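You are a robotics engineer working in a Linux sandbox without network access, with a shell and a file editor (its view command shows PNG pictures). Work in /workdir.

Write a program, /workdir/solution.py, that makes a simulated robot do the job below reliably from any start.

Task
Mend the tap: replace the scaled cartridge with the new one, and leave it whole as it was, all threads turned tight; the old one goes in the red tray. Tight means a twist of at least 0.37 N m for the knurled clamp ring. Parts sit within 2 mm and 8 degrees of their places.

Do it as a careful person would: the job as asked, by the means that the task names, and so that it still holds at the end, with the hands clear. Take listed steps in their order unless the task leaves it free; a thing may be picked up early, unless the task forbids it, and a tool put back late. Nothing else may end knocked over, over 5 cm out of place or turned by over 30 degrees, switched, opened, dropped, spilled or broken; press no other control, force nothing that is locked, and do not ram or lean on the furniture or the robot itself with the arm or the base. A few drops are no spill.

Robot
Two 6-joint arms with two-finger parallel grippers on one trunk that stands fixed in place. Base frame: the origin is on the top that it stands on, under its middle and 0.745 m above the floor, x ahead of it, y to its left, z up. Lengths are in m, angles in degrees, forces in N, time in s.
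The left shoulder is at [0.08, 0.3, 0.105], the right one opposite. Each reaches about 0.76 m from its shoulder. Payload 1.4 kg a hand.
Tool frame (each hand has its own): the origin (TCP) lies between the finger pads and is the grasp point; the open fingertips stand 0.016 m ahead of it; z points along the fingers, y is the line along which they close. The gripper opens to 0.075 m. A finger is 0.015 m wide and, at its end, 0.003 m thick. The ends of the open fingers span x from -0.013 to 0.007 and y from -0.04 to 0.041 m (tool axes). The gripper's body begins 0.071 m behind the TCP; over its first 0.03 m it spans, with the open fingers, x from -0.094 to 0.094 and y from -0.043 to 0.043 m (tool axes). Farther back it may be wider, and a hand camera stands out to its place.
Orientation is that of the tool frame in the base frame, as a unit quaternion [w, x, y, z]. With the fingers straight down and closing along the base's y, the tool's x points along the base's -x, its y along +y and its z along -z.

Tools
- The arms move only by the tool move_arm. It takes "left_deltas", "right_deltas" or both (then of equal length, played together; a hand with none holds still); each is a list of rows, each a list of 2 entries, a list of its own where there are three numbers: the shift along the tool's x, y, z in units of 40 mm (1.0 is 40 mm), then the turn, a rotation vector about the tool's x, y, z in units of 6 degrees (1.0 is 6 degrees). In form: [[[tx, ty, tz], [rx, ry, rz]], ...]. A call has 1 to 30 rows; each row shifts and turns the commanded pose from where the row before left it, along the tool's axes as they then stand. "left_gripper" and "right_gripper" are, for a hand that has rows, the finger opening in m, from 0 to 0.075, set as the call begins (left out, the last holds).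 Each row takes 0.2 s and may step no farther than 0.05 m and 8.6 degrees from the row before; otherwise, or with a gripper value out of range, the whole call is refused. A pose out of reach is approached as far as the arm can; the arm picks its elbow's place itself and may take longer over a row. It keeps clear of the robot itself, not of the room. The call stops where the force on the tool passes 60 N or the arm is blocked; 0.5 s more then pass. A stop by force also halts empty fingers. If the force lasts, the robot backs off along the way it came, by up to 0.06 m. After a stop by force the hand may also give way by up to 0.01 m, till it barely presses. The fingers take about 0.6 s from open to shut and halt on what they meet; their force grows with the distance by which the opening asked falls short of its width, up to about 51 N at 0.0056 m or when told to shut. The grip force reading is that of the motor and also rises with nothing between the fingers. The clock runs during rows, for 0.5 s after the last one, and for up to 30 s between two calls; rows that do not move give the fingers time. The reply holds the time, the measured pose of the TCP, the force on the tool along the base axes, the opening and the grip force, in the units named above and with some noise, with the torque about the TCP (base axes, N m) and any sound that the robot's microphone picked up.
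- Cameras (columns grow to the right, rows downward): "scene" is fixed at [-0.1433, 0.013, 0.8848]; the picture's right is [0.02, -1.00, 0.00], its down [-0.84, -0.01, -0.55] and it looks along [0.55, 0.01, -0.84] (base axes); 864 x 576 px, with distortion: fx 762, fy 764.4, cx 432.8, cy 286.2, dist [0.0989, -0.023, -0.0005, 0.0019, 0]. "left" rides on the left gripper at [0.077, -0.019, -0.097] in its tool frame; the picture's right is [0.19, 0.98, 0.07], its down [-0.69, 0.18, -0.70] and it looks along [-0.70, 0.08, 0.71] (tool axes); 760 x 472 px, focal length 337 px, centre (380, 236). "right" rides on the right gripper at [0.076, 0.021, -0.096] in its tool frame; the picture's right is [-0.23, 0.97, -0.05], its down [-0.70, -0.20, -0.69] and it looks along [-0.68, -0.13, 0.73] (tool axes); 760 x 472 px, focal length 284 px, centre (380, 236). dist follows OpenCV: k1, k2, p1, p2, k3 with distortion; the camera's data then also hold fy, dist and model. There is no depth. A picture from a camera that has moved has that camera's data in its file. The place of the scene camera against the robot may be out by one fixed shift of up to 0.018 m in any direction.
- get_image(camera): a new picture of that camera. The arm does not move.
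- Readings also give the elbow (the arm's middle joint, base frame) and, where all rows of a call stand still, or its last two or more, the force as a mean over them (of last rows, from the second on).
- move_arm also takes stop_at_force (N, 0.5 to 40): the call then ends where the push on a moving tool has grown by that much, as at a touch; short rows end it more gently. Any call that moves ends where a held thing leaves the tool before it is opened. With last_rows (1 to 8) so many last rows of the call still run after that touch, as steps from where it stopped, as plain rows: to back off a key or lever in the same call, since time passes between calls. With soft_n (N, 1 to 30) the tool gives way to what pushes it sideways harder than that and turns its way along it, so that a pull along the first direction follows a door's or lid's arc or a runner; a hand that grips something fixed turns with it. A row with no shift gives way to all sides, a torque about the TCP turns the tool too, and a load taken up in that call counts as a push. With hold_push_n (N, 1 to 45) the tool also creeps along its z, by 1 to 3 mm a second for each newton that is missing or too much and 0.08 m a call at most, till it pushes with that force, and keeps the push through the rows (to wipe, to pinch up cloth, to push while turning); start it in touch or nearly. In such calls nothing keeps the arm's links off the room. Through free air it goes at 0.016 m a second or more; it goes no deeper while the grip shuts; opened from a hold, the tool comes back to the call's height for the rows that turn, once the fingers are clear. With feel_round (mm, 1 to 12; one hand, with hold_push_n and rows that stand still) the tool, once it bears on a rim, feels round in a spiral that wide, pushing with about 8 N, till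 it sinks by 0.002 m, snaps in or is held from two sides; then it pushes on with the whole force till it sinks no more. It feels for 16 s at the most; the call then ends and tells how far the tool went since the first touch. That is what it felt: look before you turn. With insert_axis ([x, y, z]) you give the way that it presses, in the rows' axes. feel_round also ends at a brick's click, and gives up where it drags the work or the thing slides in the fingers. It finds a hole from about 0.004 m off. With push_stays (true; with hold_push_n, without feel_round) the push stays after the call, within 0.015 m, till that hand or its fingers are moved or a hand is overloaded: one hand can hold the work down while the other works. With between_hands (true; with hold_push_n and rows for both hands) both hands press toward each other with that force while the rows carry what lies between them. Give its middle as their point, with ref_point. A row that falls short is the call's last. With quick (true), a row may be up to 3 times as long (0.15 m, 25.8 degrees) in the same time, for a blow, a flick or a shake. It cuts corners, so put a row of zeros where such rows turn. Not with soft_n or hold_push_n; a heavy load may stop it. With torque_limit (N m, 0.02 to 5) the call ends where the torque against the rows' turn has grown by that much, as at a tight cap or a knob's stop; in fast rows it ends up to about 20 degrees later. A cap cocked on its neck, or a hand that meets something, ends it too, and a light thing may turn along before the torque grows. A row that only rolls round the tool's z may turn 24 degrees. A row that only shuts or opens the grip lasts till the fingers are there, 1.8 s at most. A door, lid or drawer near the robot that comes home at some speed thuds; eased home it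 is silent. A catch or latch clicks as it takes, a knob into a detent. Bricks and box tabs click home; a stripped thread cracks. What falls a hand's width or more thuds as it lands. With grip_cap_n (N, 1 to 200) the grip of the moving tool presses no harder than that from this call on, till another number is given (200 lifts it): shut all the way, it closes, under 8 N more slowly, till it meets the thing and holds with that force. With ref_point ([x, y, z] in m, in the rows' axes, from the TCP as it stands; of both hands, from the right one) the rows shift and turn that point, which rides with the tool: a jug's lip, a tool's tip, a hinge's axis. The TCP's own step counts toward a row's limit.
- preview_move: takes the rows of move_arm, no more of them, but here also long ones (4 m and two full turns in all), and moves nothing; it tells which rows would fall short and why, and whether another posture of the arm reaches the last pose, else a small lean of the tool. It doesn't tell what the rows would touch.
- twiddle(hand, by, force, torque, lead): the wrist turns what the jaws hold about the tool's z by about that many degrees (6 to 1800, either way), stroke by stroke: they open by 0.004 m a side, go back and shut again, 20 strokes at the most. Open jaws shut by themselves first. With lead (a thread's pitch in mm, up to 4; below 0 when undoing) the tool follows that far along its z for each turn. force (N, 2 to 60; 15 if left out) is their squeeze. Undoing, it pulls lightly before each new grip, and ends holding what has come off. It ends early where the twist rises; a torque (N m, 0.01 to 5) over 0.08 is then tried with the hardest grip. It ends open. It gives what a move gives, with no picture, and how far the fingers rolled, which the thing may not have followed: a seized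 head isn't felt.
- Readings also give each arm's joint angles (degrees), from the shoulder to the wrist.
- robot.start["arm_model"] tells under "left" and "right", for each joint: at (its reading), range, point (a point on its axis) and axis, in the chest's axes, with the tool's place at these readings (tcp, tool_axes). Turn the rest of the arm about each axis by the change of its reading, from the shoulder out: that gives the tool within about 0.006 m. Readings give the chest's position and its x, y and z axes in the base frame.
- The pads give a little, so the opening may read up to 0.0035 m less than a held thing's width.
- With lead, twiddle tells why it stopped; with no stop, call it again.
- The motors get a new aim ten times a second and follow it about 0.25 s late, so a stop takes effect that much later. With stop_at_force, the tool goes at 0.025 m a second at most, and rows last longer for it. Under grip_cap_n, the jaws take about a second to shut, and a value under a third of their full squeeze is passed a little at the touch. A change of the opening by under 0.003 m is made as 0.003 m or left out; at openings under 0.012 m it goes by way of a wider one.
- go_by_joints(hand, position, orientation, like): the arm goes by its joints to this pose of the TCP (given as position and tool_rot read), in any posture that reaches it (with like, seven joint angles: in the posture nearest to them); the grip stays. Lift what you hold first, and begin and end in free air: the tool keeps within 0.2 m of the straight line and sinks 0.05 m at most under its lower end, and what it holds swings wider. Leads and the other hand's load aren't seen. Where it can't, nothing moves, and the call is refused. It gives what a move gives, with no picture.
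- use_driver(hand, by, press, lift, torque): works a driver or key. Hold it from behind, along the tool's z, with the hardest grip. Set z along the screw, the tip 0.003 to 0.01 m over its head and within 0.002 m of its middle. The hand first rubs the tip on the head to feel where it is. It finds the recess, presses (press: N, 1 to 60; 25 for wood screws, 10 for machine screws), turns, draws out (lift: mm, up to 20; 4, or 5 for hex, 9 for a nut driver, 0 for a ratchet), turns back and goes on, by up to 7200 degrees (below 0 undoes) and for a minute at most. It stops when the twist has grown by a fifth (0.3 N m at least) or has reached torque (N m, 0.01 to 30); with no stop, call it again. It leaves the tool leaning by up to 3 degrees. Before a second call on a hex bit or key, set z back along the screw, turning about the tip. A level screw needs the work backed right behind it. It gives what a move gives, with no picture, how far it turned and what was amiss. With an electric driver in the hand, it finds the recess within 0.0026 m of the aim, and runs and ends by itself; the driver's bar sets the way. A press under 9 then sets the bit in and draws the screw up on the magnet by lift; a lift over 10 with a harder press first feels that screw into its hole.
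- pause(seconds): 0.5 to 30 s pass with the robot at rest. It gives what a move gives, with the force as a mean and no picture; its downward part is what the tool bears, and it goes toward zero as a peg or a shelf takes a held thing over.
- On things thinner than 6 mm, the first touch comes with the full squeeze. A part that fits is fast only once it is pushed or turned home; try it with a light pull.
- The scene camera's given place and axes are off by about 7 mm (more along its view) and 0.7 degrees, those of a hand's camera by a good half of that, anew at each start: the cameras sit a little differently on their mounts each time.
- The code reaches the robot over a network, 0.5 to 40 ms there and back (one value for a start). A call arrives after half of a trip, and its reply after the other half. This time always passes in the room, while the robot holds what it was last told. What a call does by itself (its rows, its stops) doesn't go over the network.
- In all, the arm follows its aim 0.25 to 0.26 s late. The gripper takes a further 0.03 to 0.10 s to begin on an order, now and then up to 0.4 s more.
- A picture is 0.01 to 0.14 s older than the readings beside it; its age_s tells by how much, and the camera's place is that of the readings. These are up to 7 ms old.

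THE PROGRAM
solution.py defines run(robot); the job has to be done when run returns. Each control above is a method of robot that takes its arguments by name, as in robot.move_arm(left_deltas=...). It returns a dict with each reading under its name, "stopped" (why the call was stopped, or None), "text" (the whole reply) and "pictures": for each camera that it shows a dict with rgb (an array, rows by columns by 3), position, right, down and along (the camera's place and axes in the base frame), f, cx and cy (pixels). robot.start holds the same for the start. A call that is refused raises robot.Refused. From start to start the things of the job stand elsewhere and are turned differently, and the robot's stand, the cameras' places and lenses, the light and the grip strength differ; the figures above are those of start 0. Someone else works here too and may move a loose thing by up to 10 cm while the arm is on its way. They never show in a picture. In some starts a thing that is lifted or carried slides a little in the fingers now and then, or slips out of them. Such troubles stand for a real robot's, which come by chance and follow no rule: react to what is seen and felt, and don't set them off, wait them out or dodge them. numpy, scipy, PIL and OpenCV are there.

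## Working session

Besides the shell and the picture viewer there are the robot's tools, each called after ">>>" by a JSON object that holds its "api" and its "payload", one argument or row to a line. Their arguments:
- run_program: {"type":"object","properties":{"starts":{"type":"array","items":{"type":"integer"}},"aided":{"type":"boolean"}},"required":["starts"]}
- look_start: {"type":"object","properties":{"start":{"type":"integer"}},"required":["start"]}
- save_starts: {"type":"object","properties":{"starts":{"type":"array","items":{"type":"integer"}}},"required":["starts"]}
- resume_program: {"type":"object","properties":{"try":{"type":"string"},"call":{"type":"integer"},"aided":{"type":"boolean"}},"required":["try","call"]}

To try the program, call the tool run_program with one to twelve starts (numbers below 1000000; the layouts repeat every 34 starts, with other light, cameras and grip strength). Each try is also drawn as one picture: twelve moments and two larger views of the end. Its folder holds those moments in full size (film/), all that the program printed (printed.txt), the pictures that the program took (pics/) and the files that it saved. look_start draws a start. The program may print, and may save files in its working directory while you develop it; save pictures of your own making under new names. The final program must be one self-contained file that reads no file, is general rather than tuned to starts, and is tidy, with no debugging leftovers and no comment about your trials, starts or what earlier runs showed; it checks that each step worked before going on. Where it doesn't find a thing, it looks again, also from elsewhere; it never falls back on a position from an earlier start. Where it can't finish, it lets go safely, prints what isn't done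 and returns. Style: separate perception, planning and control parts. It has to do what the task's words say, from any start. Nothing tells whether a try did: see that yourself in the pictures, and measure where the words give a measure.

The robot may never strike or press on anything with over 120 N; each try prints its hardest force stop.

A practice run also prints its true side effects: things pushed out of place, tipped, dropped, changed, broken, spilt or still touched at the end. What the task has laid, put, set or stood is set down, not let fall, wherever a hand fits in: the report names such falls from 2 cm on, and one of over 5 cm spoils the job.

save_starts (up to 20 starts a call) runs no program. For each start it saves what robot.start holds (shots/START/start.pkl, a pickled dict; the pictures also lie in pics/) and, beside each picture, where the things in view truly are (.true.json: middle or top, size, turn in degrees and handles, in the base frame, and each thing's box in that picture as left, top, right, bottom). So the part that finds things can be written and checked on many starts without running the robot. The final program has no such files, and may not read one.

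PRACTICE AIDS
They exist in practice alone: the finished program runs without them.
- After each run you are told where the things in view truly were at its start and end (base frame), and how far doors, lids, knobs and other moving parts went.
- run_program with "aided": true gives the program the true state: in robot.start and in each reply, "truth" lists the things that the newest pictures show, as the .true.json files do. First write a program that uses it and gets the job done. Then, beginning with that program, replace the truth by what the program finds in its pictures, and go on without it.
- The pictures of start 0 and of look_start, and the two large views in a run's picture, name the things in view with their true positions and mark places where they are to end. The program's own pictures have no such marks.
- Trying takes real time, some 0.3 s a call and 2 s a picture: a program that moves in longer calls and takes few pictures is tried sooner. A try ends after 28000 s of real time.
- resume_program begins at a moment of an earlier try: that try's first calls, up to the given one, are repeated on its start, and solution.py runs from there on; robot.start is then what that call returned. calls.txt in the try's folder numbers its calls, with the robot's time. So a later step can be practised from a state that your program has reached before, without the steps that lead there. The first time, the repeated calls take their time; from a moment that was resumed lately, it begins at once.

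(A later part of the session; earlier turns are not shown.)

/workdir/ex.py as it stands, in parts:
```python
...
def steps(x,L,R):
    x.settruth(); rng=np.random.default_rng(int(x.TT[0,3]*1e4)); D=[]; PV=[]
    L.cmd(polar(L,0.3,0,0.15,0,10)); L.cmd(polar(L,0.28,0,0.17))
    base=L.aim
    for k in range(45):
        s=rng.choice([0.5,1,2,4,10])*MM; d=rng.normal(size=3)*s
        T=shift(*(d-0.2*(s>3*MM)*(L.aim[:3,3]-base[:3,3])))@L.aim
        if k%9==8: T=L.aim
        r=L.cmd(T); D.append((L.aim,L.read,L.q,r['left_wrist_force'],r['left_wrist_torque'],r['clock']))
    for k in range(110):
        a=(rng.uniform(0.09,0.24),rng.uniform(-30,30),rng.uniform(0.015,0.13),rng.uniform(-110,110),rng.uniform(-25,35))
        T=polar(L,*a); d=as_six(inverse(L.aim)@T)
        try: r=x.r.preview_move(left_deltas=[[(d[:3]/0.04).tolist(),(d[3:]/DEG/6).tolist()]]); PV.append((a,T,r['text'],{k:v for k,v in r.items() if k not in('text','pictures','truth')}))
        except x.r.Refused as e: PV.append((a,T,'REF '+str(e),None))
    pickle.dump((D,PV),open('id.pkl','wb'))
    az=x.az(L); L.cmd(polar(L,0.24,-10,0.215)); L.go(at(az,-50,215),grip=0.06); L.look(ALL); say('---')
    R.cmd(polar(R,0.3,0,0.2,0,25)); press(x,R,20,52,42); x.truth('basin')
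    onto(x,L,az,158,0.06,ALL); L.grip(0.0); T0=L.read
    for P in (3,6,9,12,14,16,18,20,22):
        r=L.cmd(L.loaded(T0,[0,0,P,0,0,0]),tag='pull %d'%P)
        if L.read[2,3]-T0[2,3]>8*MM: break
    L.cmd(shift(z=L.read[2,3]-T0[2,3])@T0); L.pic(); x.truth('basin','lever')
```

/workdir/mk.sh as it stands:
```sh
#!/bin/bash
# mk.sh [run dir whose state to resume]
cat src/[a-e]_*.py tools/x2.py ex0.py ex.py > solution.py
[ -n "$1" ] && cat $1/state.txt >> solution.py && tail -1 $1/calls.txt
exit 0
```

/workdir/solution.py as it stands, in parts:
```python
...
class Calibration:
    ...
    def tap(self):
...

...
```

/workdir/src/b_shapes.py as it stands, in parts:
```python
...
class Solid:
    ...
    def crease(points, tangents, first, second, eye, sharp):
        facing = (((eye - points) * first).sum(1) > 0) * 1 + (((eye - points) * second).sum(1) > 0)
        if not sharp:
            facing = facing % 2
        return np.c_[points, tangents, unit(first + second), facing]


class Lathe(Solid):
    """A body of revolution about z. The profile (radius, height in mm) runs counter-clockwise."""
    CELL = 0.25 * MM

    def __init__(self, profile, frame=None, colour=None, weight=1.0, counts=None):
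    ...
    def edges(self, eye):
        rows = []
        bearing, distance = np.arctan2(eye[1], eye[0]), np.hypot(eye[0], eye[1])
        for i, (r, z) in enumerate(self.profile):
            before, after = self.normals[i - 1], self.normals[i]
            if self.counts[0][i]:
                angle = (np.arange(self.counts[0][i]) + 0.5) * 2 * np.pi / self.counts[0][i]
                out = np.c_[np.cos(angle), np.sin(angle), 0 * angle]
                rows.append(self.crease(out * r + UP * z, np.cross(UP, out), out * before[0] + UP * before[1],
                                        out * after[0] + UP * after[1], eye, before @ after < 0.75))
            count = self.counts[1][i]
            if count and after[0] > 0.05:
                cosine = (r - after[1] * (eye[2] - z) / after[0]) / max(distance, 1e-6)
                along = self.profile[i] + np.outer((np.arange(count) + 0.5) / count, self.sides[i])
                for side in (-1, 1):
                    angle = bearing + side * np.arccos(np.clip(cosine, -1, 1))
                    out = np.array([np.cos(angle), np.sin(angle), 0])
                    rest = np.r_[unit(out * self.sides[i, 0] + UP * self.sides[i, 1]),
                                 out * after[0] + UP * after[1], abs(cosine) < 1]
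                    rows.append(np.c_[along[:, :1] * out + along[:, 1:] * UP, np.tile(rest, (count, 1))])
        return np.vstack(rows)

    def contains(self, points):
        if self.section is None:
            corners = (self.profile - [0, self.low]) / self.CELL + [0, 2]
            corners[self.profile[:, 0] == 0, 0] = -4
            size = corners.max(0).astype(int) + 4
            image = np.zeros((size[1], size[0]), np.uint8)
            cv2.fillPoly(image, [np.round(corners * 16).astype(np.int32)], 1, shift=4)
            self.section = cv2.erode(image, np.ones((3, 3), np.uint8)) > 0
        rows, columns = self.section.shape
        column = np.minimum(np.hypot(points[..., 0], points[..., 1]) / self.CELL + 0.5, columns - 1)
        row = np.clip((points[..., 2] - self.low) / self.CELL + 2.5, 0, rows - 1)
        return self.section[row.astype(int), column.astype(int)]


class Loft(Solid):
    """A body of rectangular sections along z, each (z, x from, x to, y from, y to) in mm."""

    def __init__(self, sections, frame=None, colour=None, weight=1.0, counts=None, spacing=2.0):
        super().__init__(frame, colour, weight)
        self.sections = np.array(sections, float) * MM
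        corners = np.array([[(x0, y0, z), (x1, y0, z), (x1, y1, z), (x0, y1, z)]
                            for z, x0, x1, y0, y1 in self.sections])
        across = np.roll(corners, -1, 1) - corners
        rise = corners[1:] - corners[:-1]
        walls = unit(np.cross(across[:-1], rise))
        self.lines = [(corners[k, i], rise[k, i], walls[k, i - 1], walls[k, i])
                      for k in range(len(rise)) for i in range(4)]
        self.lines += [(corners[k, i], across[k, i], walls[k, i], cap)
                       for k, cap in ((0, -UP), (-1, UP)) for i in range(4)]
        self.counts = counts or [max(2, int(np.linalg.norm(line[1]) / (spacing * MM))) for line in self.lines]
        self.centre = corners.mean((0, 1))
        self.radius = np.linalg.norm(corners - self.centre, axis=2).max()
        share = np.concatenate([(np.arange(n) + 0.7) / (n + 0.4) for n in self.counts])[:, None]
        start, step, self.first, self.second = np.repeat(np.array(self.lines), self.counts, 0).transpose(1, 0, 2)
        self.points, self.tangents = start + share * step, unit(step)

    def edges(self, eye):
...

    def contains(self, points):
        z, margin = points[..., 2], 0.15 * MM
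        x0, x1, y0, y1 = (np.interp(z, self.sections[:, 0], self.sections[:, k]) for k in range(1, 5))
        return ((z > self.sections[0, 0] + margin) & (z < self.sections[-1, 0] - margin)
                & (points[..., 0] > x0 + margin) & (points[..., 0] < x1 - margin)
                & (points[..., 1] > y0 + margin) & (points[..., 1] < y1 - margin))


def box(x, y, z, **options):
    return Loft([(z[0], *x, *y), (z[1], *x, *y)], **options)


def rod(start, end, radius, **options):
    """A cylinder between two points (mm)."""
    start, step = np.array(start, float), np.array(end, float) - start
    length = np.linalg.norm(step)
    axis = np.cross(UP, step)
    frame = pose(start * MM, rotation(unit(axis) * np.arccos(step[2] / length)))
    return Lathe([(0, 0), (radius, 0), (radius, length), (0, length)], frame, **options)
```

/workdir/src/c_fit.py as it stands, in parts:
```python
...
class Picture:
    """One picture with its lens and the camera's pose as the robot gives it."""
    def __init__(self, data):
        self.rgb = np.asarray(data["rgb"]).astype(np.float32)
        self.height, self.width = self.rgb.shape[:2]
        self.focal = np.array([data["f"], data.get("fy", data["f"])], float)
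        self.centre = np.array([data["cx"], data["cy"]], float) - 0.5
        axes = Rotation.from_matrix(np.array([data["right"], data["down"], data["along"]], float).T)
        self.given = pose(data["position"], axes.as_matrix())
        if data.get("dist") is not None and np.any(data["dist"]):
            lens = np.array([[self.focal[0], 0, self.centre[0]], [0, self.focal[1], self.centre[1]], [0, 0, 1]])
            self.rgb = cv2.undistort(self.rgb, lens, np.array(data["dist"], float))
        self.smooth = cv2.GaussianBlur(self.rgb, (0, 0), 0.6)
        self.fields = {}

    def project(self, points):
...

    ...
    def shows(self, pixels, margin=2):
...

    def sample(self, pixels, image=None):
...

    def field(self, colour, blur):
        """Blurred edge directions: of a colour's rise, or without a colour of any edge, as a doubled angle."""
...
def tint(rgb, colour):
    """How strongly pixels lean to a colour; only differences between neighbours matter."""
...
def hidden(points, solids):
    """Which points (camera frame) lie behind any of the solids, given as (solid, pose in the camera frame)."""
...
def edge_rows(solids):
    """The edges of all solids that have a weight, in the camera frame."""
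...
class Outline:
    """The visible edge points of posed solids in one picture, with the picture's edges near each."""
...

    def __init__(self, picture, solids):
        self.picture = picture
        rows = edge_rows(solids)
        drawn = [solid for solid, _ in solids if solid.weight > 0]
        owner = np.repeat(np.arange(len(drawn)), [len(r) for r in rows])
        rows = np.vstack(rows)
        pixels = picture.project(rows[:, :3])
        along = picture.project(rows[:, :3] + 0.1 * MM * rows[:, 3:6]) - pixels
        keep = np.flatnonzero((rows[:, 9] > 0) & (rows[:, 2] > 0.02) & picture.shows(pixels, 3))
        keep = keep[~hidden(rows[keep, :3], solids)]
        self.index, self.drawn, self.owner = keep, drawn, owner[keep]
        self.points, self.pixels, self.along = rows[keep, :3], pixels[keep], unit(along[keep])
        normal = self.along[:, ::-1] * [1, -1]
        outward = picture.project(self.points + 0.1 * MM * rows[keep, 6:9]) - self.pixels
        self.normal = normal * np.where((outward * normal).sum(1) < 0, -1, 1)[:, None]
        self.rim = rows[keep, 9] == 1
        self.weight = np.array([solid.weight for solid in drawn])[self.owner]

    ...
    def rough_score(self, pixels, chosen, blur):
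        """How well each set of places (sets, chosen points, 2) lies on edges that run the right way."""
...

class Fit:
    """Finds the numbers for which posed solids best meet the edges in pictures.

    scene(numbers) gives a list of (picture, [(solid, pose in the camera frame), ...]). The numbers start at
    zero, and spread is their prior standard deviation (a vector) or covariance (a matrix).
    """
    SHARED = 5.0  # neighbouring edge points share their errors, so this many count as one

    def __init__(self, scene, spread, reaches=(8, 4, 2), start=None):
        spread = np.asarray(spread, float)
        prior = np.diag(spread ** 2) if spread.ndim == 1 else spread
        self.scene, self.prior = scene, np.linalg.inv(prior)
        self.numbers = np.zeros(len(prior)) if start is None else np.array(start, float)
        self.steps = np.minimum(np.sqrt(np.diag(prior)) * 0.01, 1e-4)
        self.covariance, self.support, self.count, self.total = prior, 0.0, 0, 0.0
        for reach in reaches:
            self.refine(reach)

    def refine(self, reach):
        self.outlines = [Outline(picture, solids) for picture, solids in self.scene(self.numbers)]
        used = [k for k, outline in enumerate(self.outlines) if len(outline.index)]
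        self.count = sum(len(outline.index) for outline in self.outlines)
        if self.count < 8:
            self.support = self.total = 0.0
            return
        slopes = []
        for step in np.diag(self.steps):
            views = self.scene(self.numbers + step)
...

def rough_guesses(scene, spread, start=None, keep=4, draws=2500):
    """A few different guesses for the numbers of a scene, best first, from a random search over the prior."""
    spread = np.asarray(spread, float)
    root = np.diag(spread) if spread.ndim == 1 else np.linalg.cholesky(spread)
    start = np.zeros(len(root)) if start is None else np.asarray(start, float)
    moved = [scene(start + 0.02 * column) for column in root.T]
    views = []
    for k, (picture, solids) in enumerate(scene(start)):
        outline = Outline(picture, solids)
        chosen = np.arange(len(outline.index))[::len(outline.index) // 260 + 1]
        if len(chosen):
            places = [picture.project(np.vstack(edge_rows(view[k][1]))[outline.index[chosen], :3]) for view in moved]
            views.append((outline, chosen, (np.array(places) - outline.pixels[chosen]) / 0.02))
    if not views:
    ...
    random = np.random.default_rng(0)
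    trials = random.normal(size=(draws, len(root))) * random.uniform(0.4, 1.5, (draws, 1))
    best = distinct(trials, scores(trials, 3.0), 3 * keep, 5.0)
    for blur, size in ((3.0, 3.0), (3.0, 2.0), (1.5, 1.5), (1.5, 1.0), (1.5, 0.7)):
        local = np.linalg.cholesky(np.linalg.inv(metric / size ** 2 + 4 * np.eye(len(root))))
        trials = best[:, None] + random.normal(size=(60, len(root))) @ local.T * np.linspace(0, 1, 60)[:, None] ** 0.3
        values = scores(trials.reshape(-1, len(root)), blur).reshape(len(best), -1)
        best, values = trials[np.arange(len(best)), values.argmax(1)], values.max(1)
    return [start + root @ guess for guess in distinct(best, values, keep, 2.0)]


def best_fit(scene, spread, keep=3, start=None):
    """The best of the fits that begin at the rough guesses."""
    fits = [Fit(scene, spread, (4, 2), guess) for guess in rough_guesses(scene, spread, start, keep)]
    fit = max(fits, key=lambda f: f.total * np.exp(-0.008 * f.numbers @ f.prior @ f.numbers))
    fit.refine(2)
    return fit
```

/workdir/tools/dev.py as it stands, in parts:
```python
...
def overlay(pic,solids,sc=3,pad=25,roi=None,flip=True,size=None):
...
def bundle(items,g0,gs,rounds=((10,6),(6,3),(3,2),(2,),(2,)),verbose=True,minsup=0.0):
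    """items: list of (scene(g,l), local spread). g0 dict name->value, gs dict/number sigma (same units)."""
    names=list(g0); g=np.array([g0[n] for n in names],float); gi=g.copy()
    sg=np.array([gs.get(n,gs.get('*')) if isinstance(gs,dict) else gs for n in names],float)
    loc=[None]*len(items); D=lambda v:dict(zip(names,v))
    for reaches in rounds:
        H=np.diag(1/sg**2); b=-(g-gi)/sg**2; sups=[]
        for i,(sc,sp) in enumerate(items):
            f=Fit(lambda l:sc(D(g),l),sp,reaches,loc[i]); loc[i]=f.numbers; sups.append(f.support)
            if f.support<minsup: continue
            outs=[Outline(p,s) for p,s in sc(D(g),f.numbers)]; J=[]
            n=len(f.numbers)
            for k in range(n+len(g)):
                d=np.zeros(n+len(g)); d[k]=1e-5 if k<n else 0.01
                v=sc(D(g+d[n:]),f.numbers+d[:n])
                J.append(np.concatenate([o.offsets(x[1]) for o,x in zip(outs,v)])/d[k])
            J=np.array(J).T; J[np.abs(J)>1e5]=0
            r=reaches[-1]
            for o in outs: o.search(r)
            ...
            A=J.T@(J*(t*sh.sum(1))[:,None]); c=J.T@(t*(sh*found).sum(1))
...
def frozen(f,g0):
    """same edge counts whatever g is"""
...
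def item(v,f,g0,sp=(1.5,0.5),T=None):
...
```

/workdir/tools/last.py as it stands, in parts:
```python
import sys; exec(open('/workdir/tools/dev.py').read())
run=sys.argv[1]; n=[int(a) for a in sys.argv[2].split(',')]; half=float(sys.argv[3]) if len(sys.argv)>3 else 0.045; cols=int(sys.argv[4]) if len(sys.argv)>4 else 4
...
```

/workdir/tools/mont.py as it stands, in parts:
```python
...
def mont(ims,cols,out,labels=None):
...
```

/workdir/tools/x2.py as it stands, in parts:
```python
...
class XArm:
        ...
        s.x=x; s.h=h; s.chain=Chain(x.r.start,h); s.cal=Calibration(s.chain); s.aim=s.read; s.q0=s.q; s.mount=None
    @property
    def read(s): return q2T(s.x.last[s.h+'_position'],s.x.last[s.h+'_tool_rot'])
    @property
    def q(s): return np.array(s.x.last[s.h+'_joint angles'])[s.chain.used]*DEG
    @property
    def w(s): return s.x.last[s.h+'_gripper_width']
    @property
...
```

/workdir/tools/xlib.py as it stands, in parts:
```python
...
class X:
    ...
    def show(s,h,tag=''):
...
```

View /workdir/view/a.png

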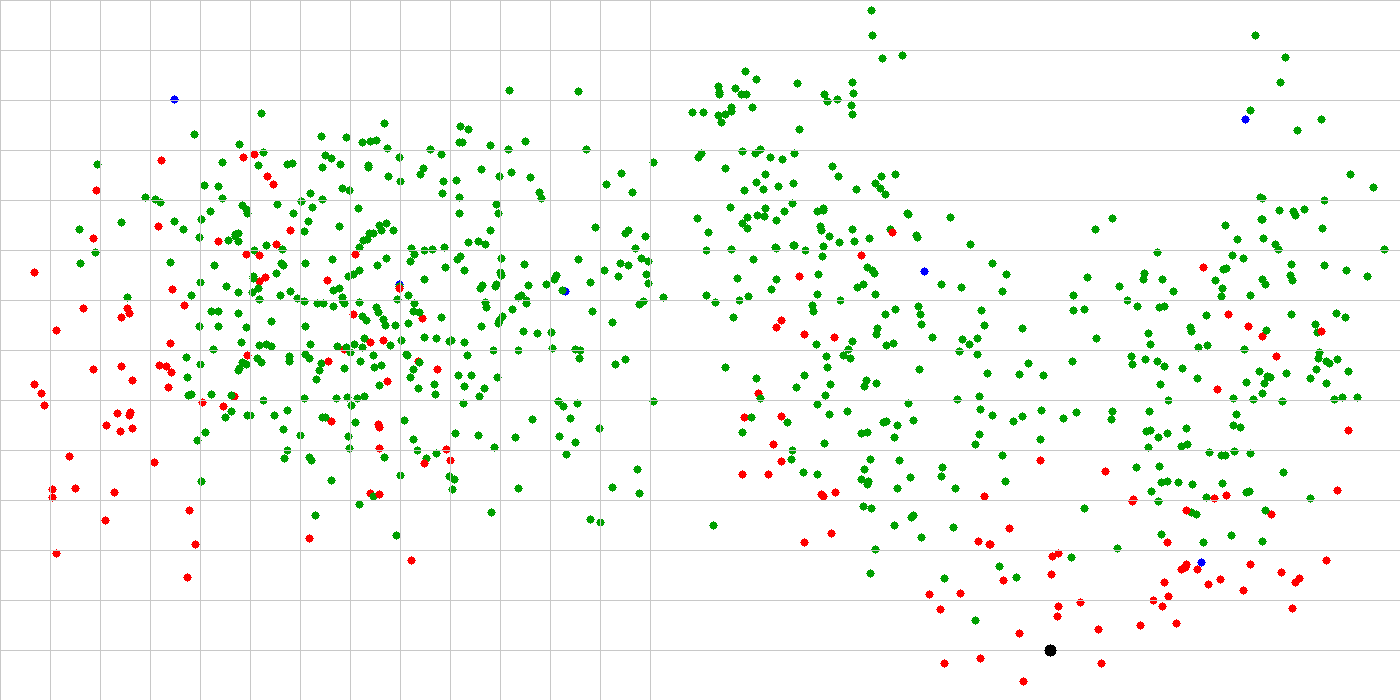

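View /workdir/view/b.png

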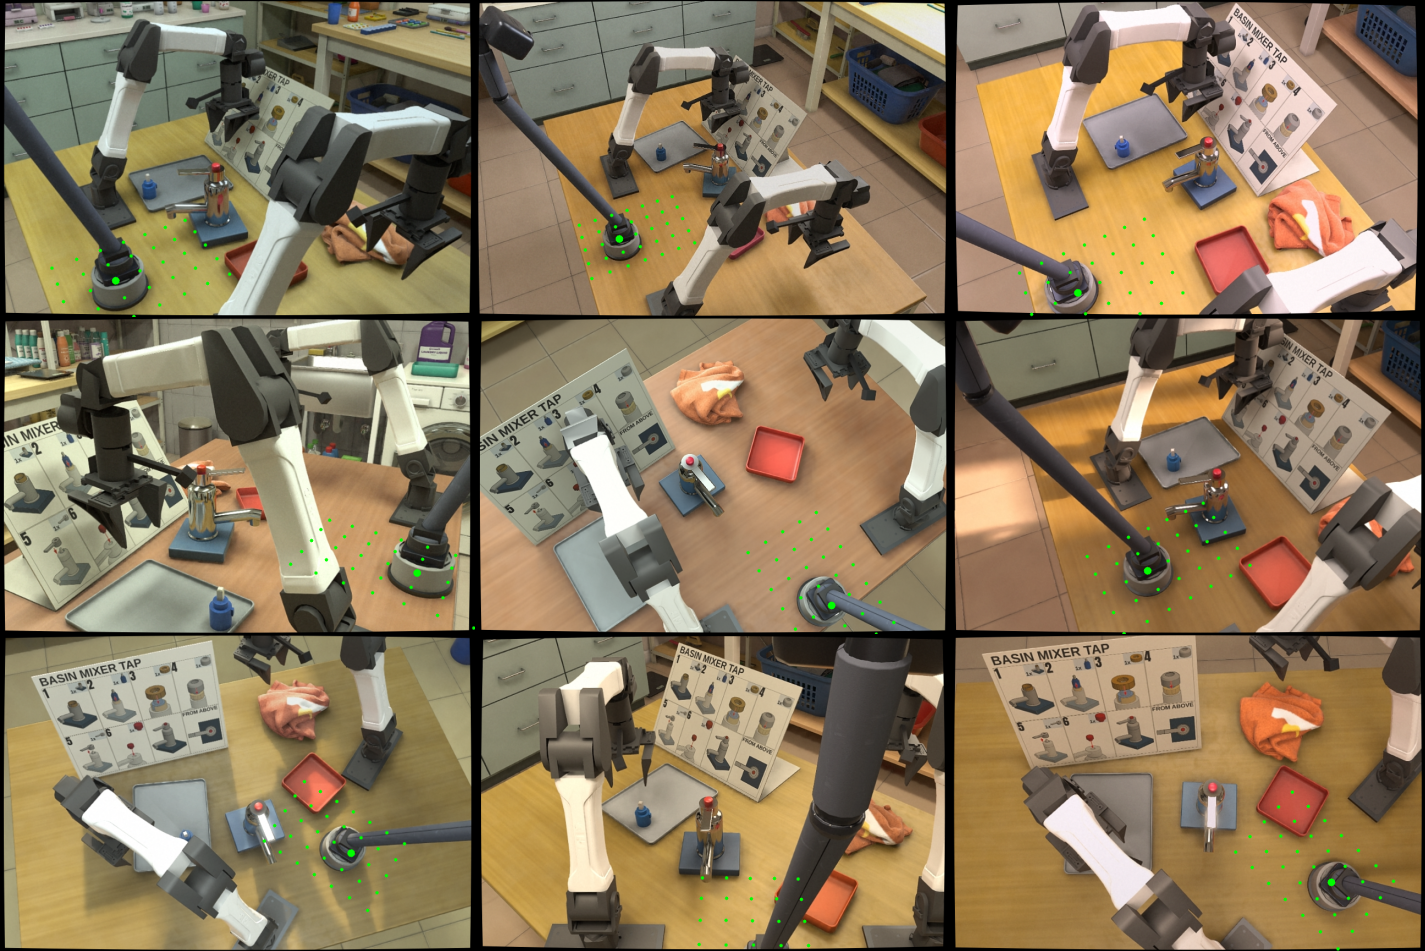

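```bash
cd /workdir
mkdir -p old && cp -r src old/ && mv ex.py ex0.py old/ && cp mk.sh tools/x2.py old/
cat > /tmp/a.py <<'E'
exec(open('/workdir/tools/dev.py').read())
L=pickle.load(open('runs/016_start3/log.pkl','rb'))
for t,r in L:
    if t=='look': print([k for k in r]); print({k:v for k,v in r['pictures']['left'].items() if k!='rgb'}); print(r['text'][:300]); print(r['truth'][:2]); break
print([k for k in L[3][1]], L[3][1].get('pictures'), L[3][1]['left_tool_rot'])
import collections
S=collections.defaultdict(list)
for s in range(40):
    T={}
    for c in ('scene','left','right'):
        j=json.load(open(f'shots/{s}/pics/000_{c}.true.json'))
        for t in (j if isinstance(j,list) else j['things']):
            if 'size' in t: S[t['name']].append(tuple(t['size']))
for k,v in S.items(): print(k,collections.Counter(v).most_common(3))
print(open('shots/3/pics/000_scene.true.json').read().replace(' ','').replace('\n','')[:900])
E
python3 /tmp/a.py
```

```text
['stopped', 'text', 'taken', 'truth', 'pictures', 'cam_from_tap', 'mount']
{'position': array([0.24, 0.19, 0.27]), 'right': array([ 0.19,  0.97, -0.14]), 'down': array([0.52, 0.03, 0.86]), 'along': array([ 0.84, -0.23, -0.5 ]), 'f': 283.7, 'cx': 380.0, 'cy': 236.0, 'age_s': 0.056}
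taken
[{'name': 'spare basin mixer', 'centre': [0.36, 0.126, 0.053], 'size': [0.13, 0.174, 0.12], 'yaw': -84.0, 'tilt': 0, 'foot_top_z': [-0.007, 0.113]}, {'name': 'new cartridge', 'centre': [0.24, 0.309, 0.031], 'size': [0.035, 0.038, 0.068], 'yaw': -108.0, 'tilt': 0, 'foot_top_z': [-0.003, 0.065]}]
['stopped', 'text', 'clock', 'left_position', 'left_tool_rot', 'left_wrist_force', 'left_wrist_torque', 'left_gripper_width', 'left_finger_force', 'left_joint angles', 'left_elbow', 'right_position', 'right_tool_rot', 'right_wrist_force', 'right_wrist_torque', 'right_gripper_width', 'right_finger_force', 'right_joint angles', 'right_elbow', "left joints allow a turn about the tool's z of", 'chest position', 'chest axes', 'truth', 'pictures'] {} [0.187, -0.001, 0.982, -0.001]
spare basin mixer [((0.13, 0.174, 0.12), 120)]
new cartridge [((0.035, 0.038, 0.068), 114)]
dome cover [((0.056, 0.056, 0.033), 120)]
mixer lever [((0.038, 0.105, 0.034), 120)]
lever plug [((0.018, 0.018, 0.017), 120)]
red tray [((0.13, 0.13, 0.028), 120), ((0.12, 0.12), 99)]
grey spares tray [((0.2, 0.24, 0.012), 120)]
mixer leaflet [((0.42, 0.193, 0.265), 120)]
scaled cartridge [((0.035, 0.038, 0.068), 3)]
{"time_s":0.0,"things":[{"name":"sparebasinmixer","centre":[0.36,0.126,0.053],"size":[0.13,0.174,0.12],"yaw":-84.0,"tilt":0,"foot_top_z":[-0.007,0.113],"box":[385,289,522,383]},{"name":"newcartridge","centre":[0.24,0.309,0.031],"size":[0.035,0.038,0.068],"yaw":-108.0,"tilt":0,"foot_top_z":[-0.003,0.065],"box":[299,247,327,287]},{"name":"domecover","centre":[0.392,0.129,0.114],"size":[0.056,0.056,0.033],"yaw":-84.0,"tilt":0,"foot_top_z":[0.098,0.131],"box":[445,268,489,306]},{"name":"mixerlever","centre":[0.359,0.126,0.15],"size":[0.038,0.105,0.034],"yaw":-84.0,"tilt":0,"foot_top_z":[0.134,0.167],"box":[408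,248,485,290]},{"name":"leverplug","centre":[0.392,0.129,0.16],"size":[0.018,0.018,0.017],"yaw":-84.0,"tilt":0,"foot_top_z":[0.152,0.169],"box":[463,250,478,265]},{"name":"redtray","top":[0.342,-0.089,-0.003],"size":[0.12,0.12],"yaw":-94.0},{"name":"greysparestray","centre":[0.301,0.375
```

```bash
cd /workdir && cat > src/a_geom.py <<'E'
"""Mends a basin mixer: takes it apart, swaps the cartridge and puts it together again.

The left hand does the work. The right hand holds the tap down, or watches from the side. Everything is
found by fitting models to the edges in the pictures, and one Kalman filter keeps what is known about the
things, the cameras and the errors of the arms.
"""
import itertools

import cv2
import numpy as np
from scipy import ndimage
from scipy.spatial.transform import Rotation

MM = 0.001
DEG = np.pi / 180
UP = np.array([0.0, 0.0, 1.0])


class Trouble(Exception):
    """A step did not work."""


# ======================================================================================
# Geometry: a pose is a 4 x 4 matrix, in metres and radians
# ======================================================================================

def rotation(vector):
    return cv2.Rodrigues(np.asarray(vector, float))[0]


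def rotation_vector(T):
    return Rotation.from_matrix(T[..., :3, :3]).as_rotvec()


def pose(position=(0, 0, 0), matrix=None):
    result = np.eye(4)
    result[:3, 3] = position
    if matrix is not None:
        result[:3, :3] = matrix
    return result


def shift(x=0.0, y=0.0, z=0.0):
    return pose((x, y, z))


def turn(x=0.0, y=0.0, z=0.0):
    return pose(matrix=rotation((x, y, z)))


def nudge(six):
    """The pose made of a shift (first three numbers) and a rotation vector (last three)."""
    return pose(six[:3], rotation(six[3:6]))


def as_six(T):
    return np.concatenate([T[..., :3, 3], rotation_vector(T)], -1)


def inverse(T):
    return np.linalg.inv(T)


def apply(T, points):
    return np.asarray(points, float) @ T[:3, :3].T + T[:3, 3]


def length(v):
    return np.linalg.norm(v, axis=-1)


def unit(v):
    return v / (np.linalg.norm(v, axis=-1, keepdims=True) + 1e-12)


def skew(v):
    return np.array([[0, -v[2], v[1]], [v[2], 0, -v[0]], [-v[1], v[0], 0]])


def adjoint(T):
    """Turns a small nudge in the frame T into the same nudge in the frame in which T is given."""
    R = T[:3, :3]
    return np.block([[R, skew(T[:3, 3]) @ R], [np.zeros((3, 3)), R]])


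def doubt(shifts, turns, frame=None):
    """The covariance of a nudge, from standard deviations in mm and degrees along the axes of a frame."""
    root = np.diag(np.r_[np.ones(3) * shifts * MM, np.ones(3) * turns * DEG])
    root = root if frame is None else adjoint(frame) @ root
    return root @ root.T


def wrap(angle, period=2 * np.pi):
    return (angle + period / 2) % period - period / 2


def heading(T):
    """How far an upright frame is turned about z."""
    return np.arctan2(T[1, 0] - T[0, 1], T[0, 0] + T[1, 1])


def bearing(v):
    return np.arctan2(v[..., 1], v[..., 0])


def tilt(T):
    return np.arccos(np.clip(T[2, 2], -1, 1))


def swing(start, end):
    """The smallest turn that takes one direction into another."""
    axis = np.cross(start, end)
    return turn(*unit(axis) * np.arctan2(length(axis), np.dot(start, end)))


def blend(A, B, share):
    """The pose that share of the way from A to B."""
    step = rotation_vector(inverse(A) @ B)
    return pose(A[:3, 3] + share * (B[:3, 3] - A[:3, 3]), A[:3, :3] @ rotation(share * step))


def leaning(direction, lean):
    """The tool's orientation with the fingers leaning from straight down toward a direction."""
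    return turn(z=direction) @ turn(y=np.pi - lean)
E
python3 - <<'E'
import re
p='/workdir/src/b_shapes.py'; s=open(p).read()
s=s.replace('''        return np.c_[points, tangents, unit(first + second), facing]
''','''        return np.c_[points, tangents, unit(first + second), facing]

    def distance(self, points):
        """How far points are from the cylinder or box around the solid; below zero inside it."""
        beyond = self.beyond(points)
        return length(np.maximum(beyond, 0)) + np.minimum(beyond.max(-1), 0)
''')
s=s.replace('''        bearing, distance = np.arctan2(eye[1], eye[0]), np.hypot(eye[0], eye[1])
''','''        distance = length(eye[:2])
''').replace("angle = bearing + side","angle = bearing(eye) + side")
s=s.replace('''        return self.section[row.astype(int), column.astype(int)]
''','''        return self.section[row.astype(int), column.astype(int)]

    def beyond(self, points):
        z = points[..., 2]
        return np.stack([length(points[..., :2]) - self.profile[:, 0].max(),
                         np.maximum(self.low - z, z - self.high)], -1)

    def smooth_at(self, *corners):
        """Leaves out the circles of these corners of the profile, or of all."""
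        self.counts[0][list(corners) or slice(None)] = 0
        return self
''')
s=s.replace('''        self.centre = corners.mean((0, 1))
''','''        self.centre, self.low, self.high = corners.mean((0, 1)), corners.min((0, 1)), corners.max((0, 1))
''')
s=s.replace('''(points[..., 1] < y1 - margin))
''','''(points[..., 1] < y1 - margin))

    def beyond(self, points):
        return np.maximum(self.low - points, points - self.high)


class Ball(Solid):
    """A ball that only hides what lies behind it."""

    def __init__(self, centre, radius):
        super().__init__(None, None, 0)
        self.centre, self.radius = centre, radius

    def contains(self, points):
        return length(points - self.centre) < self.radius
''')
s=s[:s.index('def rod(')]+'''def rod(start, end, radius, **options):
    """A cylinder between two points (mm), of which only the sides show."""
    start, step = np.array(start, float), np.array(end, float) - start
    profile = [(0, 0), (radius, 0), (radius, length(step)), (0, length(step))]
    return Lathe(profile, pose(start * MM) @ swing(UP, step), **options).smooth_at()
'''
open(p,'w').write(s)
E
cat > /tmp/a.py <<'E'
exec(open('/workdir/tools/dev.py').read())
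def truth(s):
    T={}
    for c in ('scene','left','right'):
        for t in json.load(open(f'shots/{s}/pics/000_{c}.true.json'))['things']:
            if 'centre' in t: T[t['name']]=t
    return T
ims=[]
for name,hx,hy,h,col in (('grey spares tray',100,120,12,'blue'),('red tray',65,65,28,'red')):
    def f(g): return [Loft([(0,-hx+g['b'],hx-g['b'],-hy+g['b'],hy-g['b']),(g['h'],-hx+g['t'],hx-g['t'],-hy+g['t'],hy-g['t'])],colour=col,spacing=4)]
    g0=dict(b=3,t=0,h=h); ff=frozen(f,g0); items=[]
    for s in (0,3,4,5,9,15,19,22,23,28):
        P=Picture(pickle.load(open(f'shots/{s}/start.pkl','rb'))['pictures']['scene']); t=truth(s)[name]
        T=inverse(P.given)@shift(*t['centre'][:2],t['foot_top_z'][0])@turn(z=t['yaw']*DEG)
        fit=best_fit(lambda l:[(P,[(x,T@nudge(l)) for x in ff(g0)])],[12*MM]*3+[1*DEG]*3); T=T@nudge(fit.numbers)
        if s in(3,4,15,23): ims.append(overlay(P,[(x,T) for x in ff(g0)],size=450,flip=False,pad=10))
        print(name,s,round(fit.support,2),end='; ')
mont(ims,4,'view/a.png')
E
sed -i 's/limbs_only(\(rod([^)]*), ([^)]*), 10.2)\))/\1/' src/d_models.py; python3 /tmp/a.py
```

```text
grey spares tray 0 0.45; grey spares tray 3 0.9; grey spares tray 4 0.61; grey spares tray 5 0.44; grey spares tray 9 0.81; grey spares tray 15 0.51; grey spares tray 19 0.67; grey spares tray 22 0.58; grey spares tray 23 0.66; grey spares tray 28 0.49; red tray 0 0.69; red tray 3 0.53; red tray 4 0.78; red tray 5 0.78; red tray 9 0.73; red tray 15 0.86; red tray 19 0.5; red tray 22 0.78; red tray 23 0.42; red tray 28 0.78; 
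```

View /workdir/view/a.png

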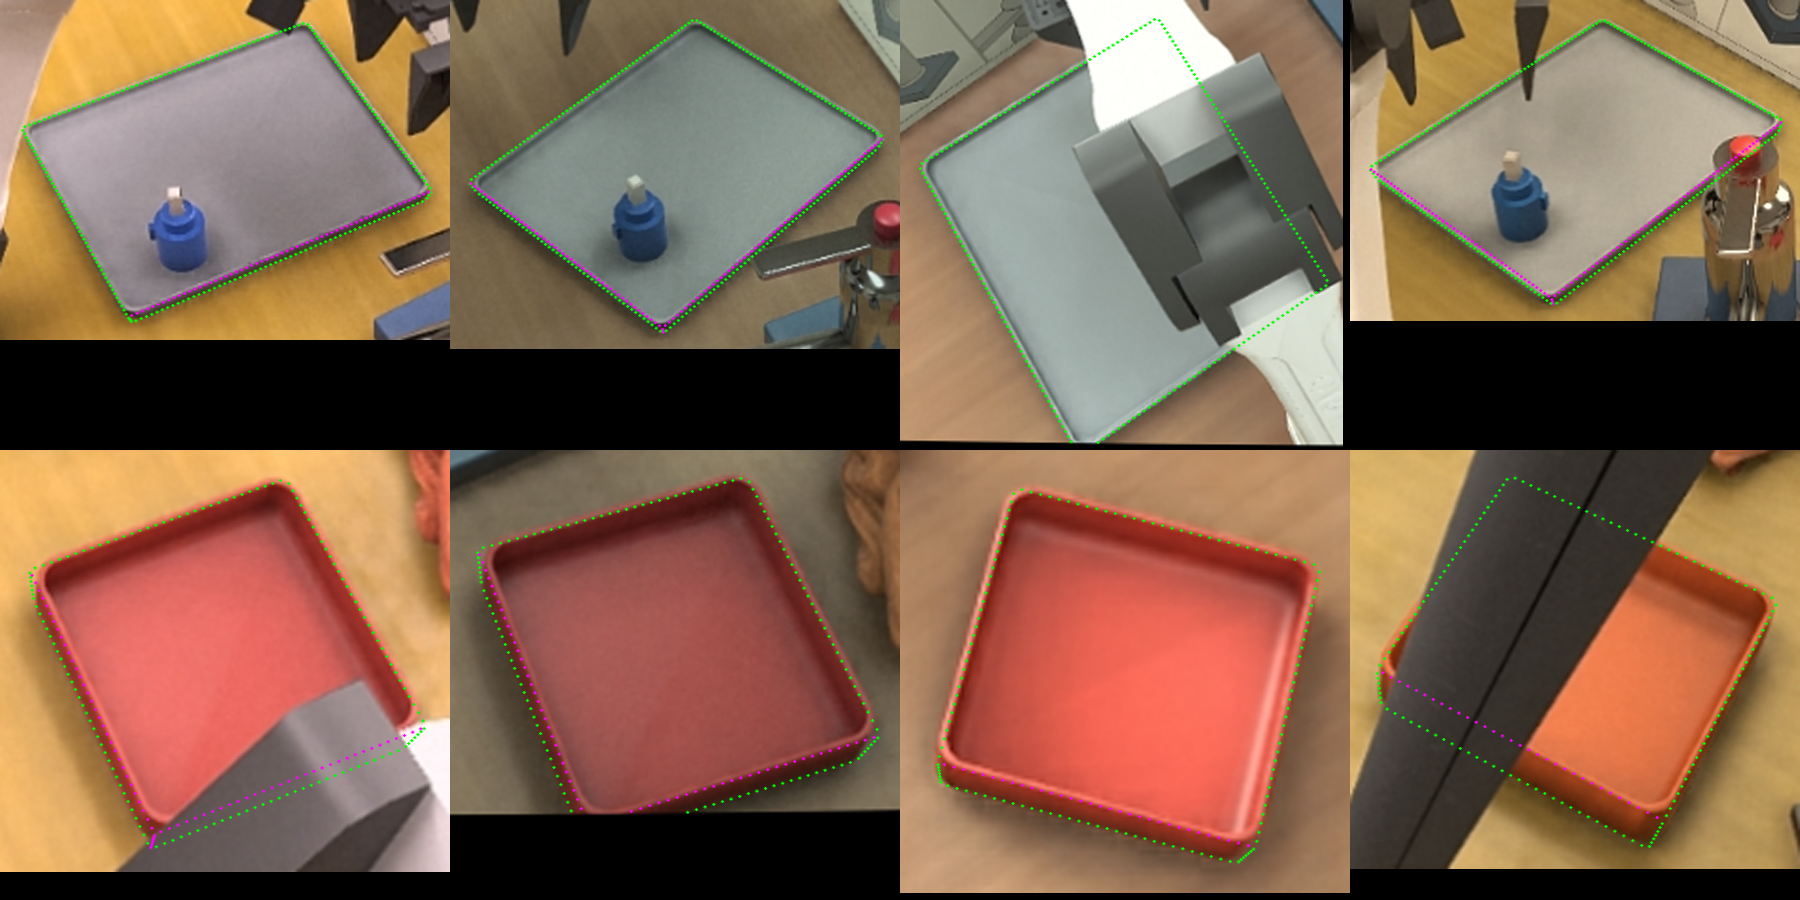

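```bash
cd /workdir && python3 - <<'E'
p='src/c_fit.py'; s=open(p).read()
s=s.replace('''            self.rgb = cv2.undistort(self.rgb, lens, np.array(data["dist"], float))
''','''            maps = cv2.initUndistortRectifyMap(lens, np.array(data["dist"], float), None, lens,
                                               (self.width, self.height), cv2.CV_32FC1)
            self.rgb = cv2.remap(self.rgb, *maps, cv2.INTER_LINEAR, borderMode=cv2.BORDER_REPLICATE)
''')
s=s.replace('''    zero, and spread is their prior standard deviation (a vector) or covariance (a matrix).
''','''    zero, and prior is their covariance.
''').replace('''    def __init__(self, scene, spread, reaches=(8, 4, 2), start=None):
        spread = np.asarray(spread, float)
        prior = np.diag(spread ** 2) if spread.ndim == 1 else spread
''','''    def __init__(self, scene, prior, reaches=(4, 2), start=None):
''').replace('''def rough_guesses(scene, spread, start=None, keep=4, draws=2500):''','''def rough_guesses(scene, prior, keep, draws=2500):''').replace('''    spread = np.asarray(spread, float)
    root = np.diag(spread) if spread.ndim == 1 else np.linalg.cholesky(spread)
    start = np.zeros(len(root)) if start is None else np.asarray(start, float)
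''','''    root, start = np.linalg.cholesky(prior), np.zeros(len(prior))
''').replace("moved = [scene(start + 0.02 * column)","moved = [scene(0.02 * column)").replace("return [start + root @ guess","return [root @ guess")
s=s[:s.index('def best_fit')]+'''def best_fit(scene, prior, keep=3):
    """The best of the fits that begin at the rough guesses."""
    fits = [Fit(scene, prior, start=guess) for guess in rough_guesses(scene, prior, keep)]
    fit = max(fits, key=lambda f: f.merit)
    fit.refine(2)
    return fit
'''
s=s.replace('''    def refine(self, reach):
''','''    @property
    def merit(self):
        return self.total * np.exp(-0.008 * self.numbers @ self.prior @ self.numbers)

    def refine(self, reach):
''')
open(p,'w').write(s)
p='tools/dev.py'; s=open(p).read()
s=s.replace("f=Fit(lambda l:sc(D(g),l),sp,reaches,loc[i])","f=Fit(lambda l:sc(D(g),l),np.diag(np.square(sp)),reaches,loc[i])")
s+='''
def truth(s):
    T={}
    for c in ('scene','left','right'):
        for t in json.load(open(f'/workdir/shots/{s}/pics/000_{c}.true.json'))['things']:
            if 'centre' in t: T[t['name']]=t
    return T
OFFS={'spare basin mixer':32,'new cartridge':1.7,'scaled cartridge':1.7,'mixer lever':33.4}
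def true_pose(t): return shift(*t['centre'][:2],t['foot_top_z'][0])@turn(z=t['yaw']*DEG)@shift(y=OFFS.get(t['name'],0)*MM)
def start(s): return pickle.load(open(f'/workdir/shots/{s}/start.pkl','rb'))
'''
open(p,'w').write(s)
E
cat > src/d_models.py <<'E'


# ======================================================================================
# Models of the hand and of the things (mm); a thing's origin is the middle of its underside
# ======================================================================================

FINGER = [(-40, -53.0, 7.1, 2.45, 18.7), (-13.1, -28.7, 7.1, 0.85, 7.5),
          (0.5, -16.6, 7.1, 0.05, 5.05), (13.95, -3.8, 6.95, -0.05, 2.8)]
FINGER_ROOT = [(-75, -60, 14, 2, 36), (-40, -54, 8, 2, 20)]
FINGERTIP = shift(1.6 * MM, 0, 14 * MM)
OPEN = 75 * MM


def hand_solids(opening, weight=0.0):
    """The fingers and the gripper's body in the tool frame."""
    half = opening / MM / 2
    counts = [14] * 4 + [10] * 4 + [8] * 4 + [0] * 4 + [3] * 4
    margin = 0.0 if weight else 0.7
    solids = [box((-45, 30), (-70, 70), (-110, -66), weight=0)]
    for side in (-1, 1):
        def sections(table):
            return [(z + margin, x0 - margin, x1 + margin, *sorted((side * (half + y0), side * (half + y1 + margin))))
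                    for z, x0, x1, y0, y1 in table]
        solids += [Loft(sections(FINGER), colour="dark", weight=weight, counts=counts),
                   Loft(sections(FINGER_ROOT), weight=0)]
    return solids


class Model:
    """What a thing looks like.

    Its colour shows within size (mm) of its axis, at about the height level. It looks the same after a turn by
    period (degrees; 0 if it is round). bulk is what it fills, and roughness tells how far off its solids may be.
    """

    def __init__(self, name, solids, colour, size, level, period, bulk=None, roughness=1.0):
        self.name, self.solids, self.colour, self.bulk = name, solids, colour, bulk or solids
        self.size, self.level, self.period, self.roughness = size * MM, level * MM, period * DEG, roughness


class Tray(Model):
    FLOOR = 4 * MM

    def __init__(self, name, colour, x, y, height):
        outside = Loft([(0, 3 - x, x - 3, 3 - y, y - 3), (height, -x, x, -y, y)], colour=colour, spacing=3.5)
        walls = [box(*spans, (0, height)) for side in (-1, 1)
                 for spans in ((sorted((side * x, side * (x - 5))), (-y, y)),
                               ((-x, x), sorted((side * y, side * (y - 5)))))]
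        super().__init__(name, [outside], colour, (x + y) / 2, height / 2, 90 if x == y else 180, walls, 7.0)
        self.half = np.array([x, y]) * MM


class Part(Model):
    """A part of the tap.

    In the tap it sits at the height seat, and comes free when it has risen by travel. It is gripped with the
    fingertips at the height tips, where it is so wide, and with the hand turned by one of directions (degrees).
    """

    def __init__(self, *looks, seat, travel, tips, width, directions=range(0, 360, 10)):
        super().__init__(*looks)
        self.seat, self.travel, self.tips, self.width = seat * MM, travel * MM, tips * MM, width * MM
        self.directions = np.array(directions) * DEG
        self.hull = np.vstack([apply(solid.frame, solid.hull()) for solid in self.solids])

    def grip(self, direction, lean):
        """The tool's pose in the part's frame."""
        return turn(z=direction) @ shift(5 * MM, 0, self.tips) @ leaning(0, lean) @ inverse(FINGERTIP)


def cartridge(name, colour):
    solids = [Lathe([(0, 0), (17.6, 0), (17.6, 36.1), (12, 36.1), (12, 47.3), (0, 47.9)], colour=colour),
              box((-4.55, 4.55), (-4.55, 4.55), (47.9, 67.6), spacing=1.0)]
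    return Part(name, solids, colour, 20, 25, 90, seat=86, travel=34.1, tips=52.5, width=8.3,
                directions=(0, 90, 180, 270))


LUG = box((-3.3, 3.3), (-21.1, -17.2), (22.5, 34), colour="blue", spacing=0.7)
STEM_TOP = 154 * MM
PLATE_TOP = 20.4 * MM

TAP = Model("tap", [box((-65, 65), (-55, 55), (-0.5, 20.4), colour="blue", spacing=2.5),
                    Lathe([(0, 20.4), (30.8, 20.4), (30.8, 22), (28.1, 25), (28.1, 104), (0, 104)]),
                    Lathe([(18.35, 104), (21.1, 104), (21.1, 120.1), (18.35, 120.1)]).smooth_at(0),
                    rod((0, -20, 57.6), (0, -106, 79.1), 10.2),
                    rod((0, -106, 79.1), (0, -118.5, 77.6), 10.2),
                    rod((0, -106, 79), (0, -106.1, 56), 9, weight=0)], "blue", 60, 15, 360)
GREY_TRAY = Tray("grey tray", "blue", 100, 120, 12)
RED_TRAY = Tray("red tray", "red", 65, 65, 28)
OLD_CARTRIDGE = cartridge("old cartridge", None)
NEW_CARTRIDGE = cartridge("new cartridge", "blue")
RING = Part("clamp ring", [Lathe([(21.3, 0), (24.9, 0), (24.9, 16.4), (12.6, 16.4), (12.6, 11.2), (21.3, 11.2)])
                           .smooth_at(0, 5)],
            "brass", 25, 12, 0, seat=111, travel=11.5, tips=3.8, width=49)
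DOME = Part("dome", [Lathe([(26, 0), (28.05, 0), (28.05, 23.3), (25.2, 28.3), (19, 31.5), (13.2, 33), (13.2, 31),
                            (26, 24)]).smooth_at(0, 6, 7)],
            None, 28, 20, 0, seat=104, travel=23.4, tips=6.5, width=55.4)
LEVER = Part("lever", [Lathe([(0, 0), (19.07, 0), (19.07, 23.4), (0, 23.4)]),
                       Loft([(17, -8.9, 8.9, 17, 21.9), (85.8, -8.9, 8.9, 27.7, 32.5)], turn(x=90 * DEG)),
                       Lathe([(0, 23.4), (8.8, 23.4), (8.8, 32.7), (5.3, 34.7), (0, 34.7)], colour="red")],
             "red", 9, 30, 360, seat=140.5, travel=13.4, tips=4, width=37, directions=(70, 80, 90, 100, 110))
E
python3 - <<'E'
p='/workdir/src/b_shapes.py'; s=open(p).read()
s=s.replace('''    def smooth_at(''','''    def hull(self):
        """Points on the solid's outside."""
        return np.array([(r * np.cos(a), r * np.sin(a), z) for r, z in self.profile
                         if r > 0.65 * self.profile[:, 0].max() for a in np.arange(8) * np.pi / 4])

    def smooth_at(''')
s=s.replace('''        return np.maximum(self.low - points, points - self.high)
''','''        return np.maximum(self.low - points, points - self.high)

    def hull(self):
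        return np.array([start + share * step for start, step, _, _ in self.lines[:4] for share in (0, 0.5, 1)])
''')
open(p,'w').write(s)
E
cat > src/e_arm.py <<'E'


# ======================================================================================
# Kinematics of one arm; joint angles and poses may come in stacks
# ======================================================================================

class Chain:
    """The six joints of an arm, from the model that the robot gives."""

    def __init__(self, start, side):
        model = start["arm_model"][side]
        self.used = [k for k, (low, high) in enumerate(model["range"]) if high > low]
        chest = pose(start["chest position"], np.array(start["chest axes"], float).T)
        self.home = np.array(model["at"])[self.used] * DEG
        self.low, self.high = np.array(model["range"])[self.used].T * DEG
        self.points = apply(chest, np.array(model["point"])[self.used])
        self.axes = unit(np.array(model["axis"])[self.used] @ chest[:3, :3].T)
        self.tool = chest @ pose(model["tcp"], Rotation.from_matrix(np.array(model["tool_axes"]).T).as_matrix())
        self.foot = self.points[0] * [1, 1, 0]
        self.twists = np.zeros((6, 4, 4))
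        for twist, point, axis in zip(self.twists, self.points, self.axes):
            twist[:3] = np.c_[skew(axis), np.cross(point, axis)]

    def links(self, joints):
        """How the base and each link have moved from the posture in which the model is given."""
        angles = np.moveaxis(joints - self.home, -1, 0)[..., None, None]
        frames = [np.eye(4) + 0 * angles[0]]
        for twist, angle in zip(self.twists, angles):
            frames.append(frames[-1] @ (np.eye(4) + np.sin(angle) * twist + (1 - np.cos(angle)) * (twist @ twist)))
        return np.stack(frames, -3)

    def forward(self, joints):
        return self.links(joints)[..., -1, :, :] @ self.tool

    def slopes(self, joints):
        """The tool's pose, and how it shifts and turns along the base axes with each joint."""
        frames = self.links(joints)
        tool, turns = frames[..., -1, :, :] @ self.tool, frames[..., :6, :3, :3]
        axes = (turns @ self.axes[..., None])[..., 0]
        arms = tool[..., None, :3, 3] - (turns @ self.points[..., None])[..., 0] - frames[..., :6, :3, 3]
        return tool, np.concatenate([np.cross(axes, arms), axes], -1).swapaxes(-1, -2)

    def solve(self, targets, near=None, spare=0.0, strictness=0.15):
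        """The joint angles that come nearest to a stack of poses, and by how far each falls short."""
        targets = np.reshape(targets, (-1, 4, 4))
        joints = np.zeros((len(targets), 6)) + ([0, 0.1, 1.8, 0.8, np.pi / 2, 0] if near is None else near)
        if near is None:
            away = bearing(targets[:, :3, 3] - self.foot) - bearing(self.tool[:3, 3] - self.foot)
            joints[:, 0] = self.home[0] + away * self.axes[0, 2]
        weights = np.repeat([1, strictness], 3)
        for _ in range(40):
            tool, slopes = self.slopes(joints)
            error = np.c_[(targets - tool)[:, :3, 3], rotation_vector(targets @ inverse(tool))] * weights
            slopes = slopes * weights[:, None]
            pull = (error[:, None] @ slopes)[:, 0]
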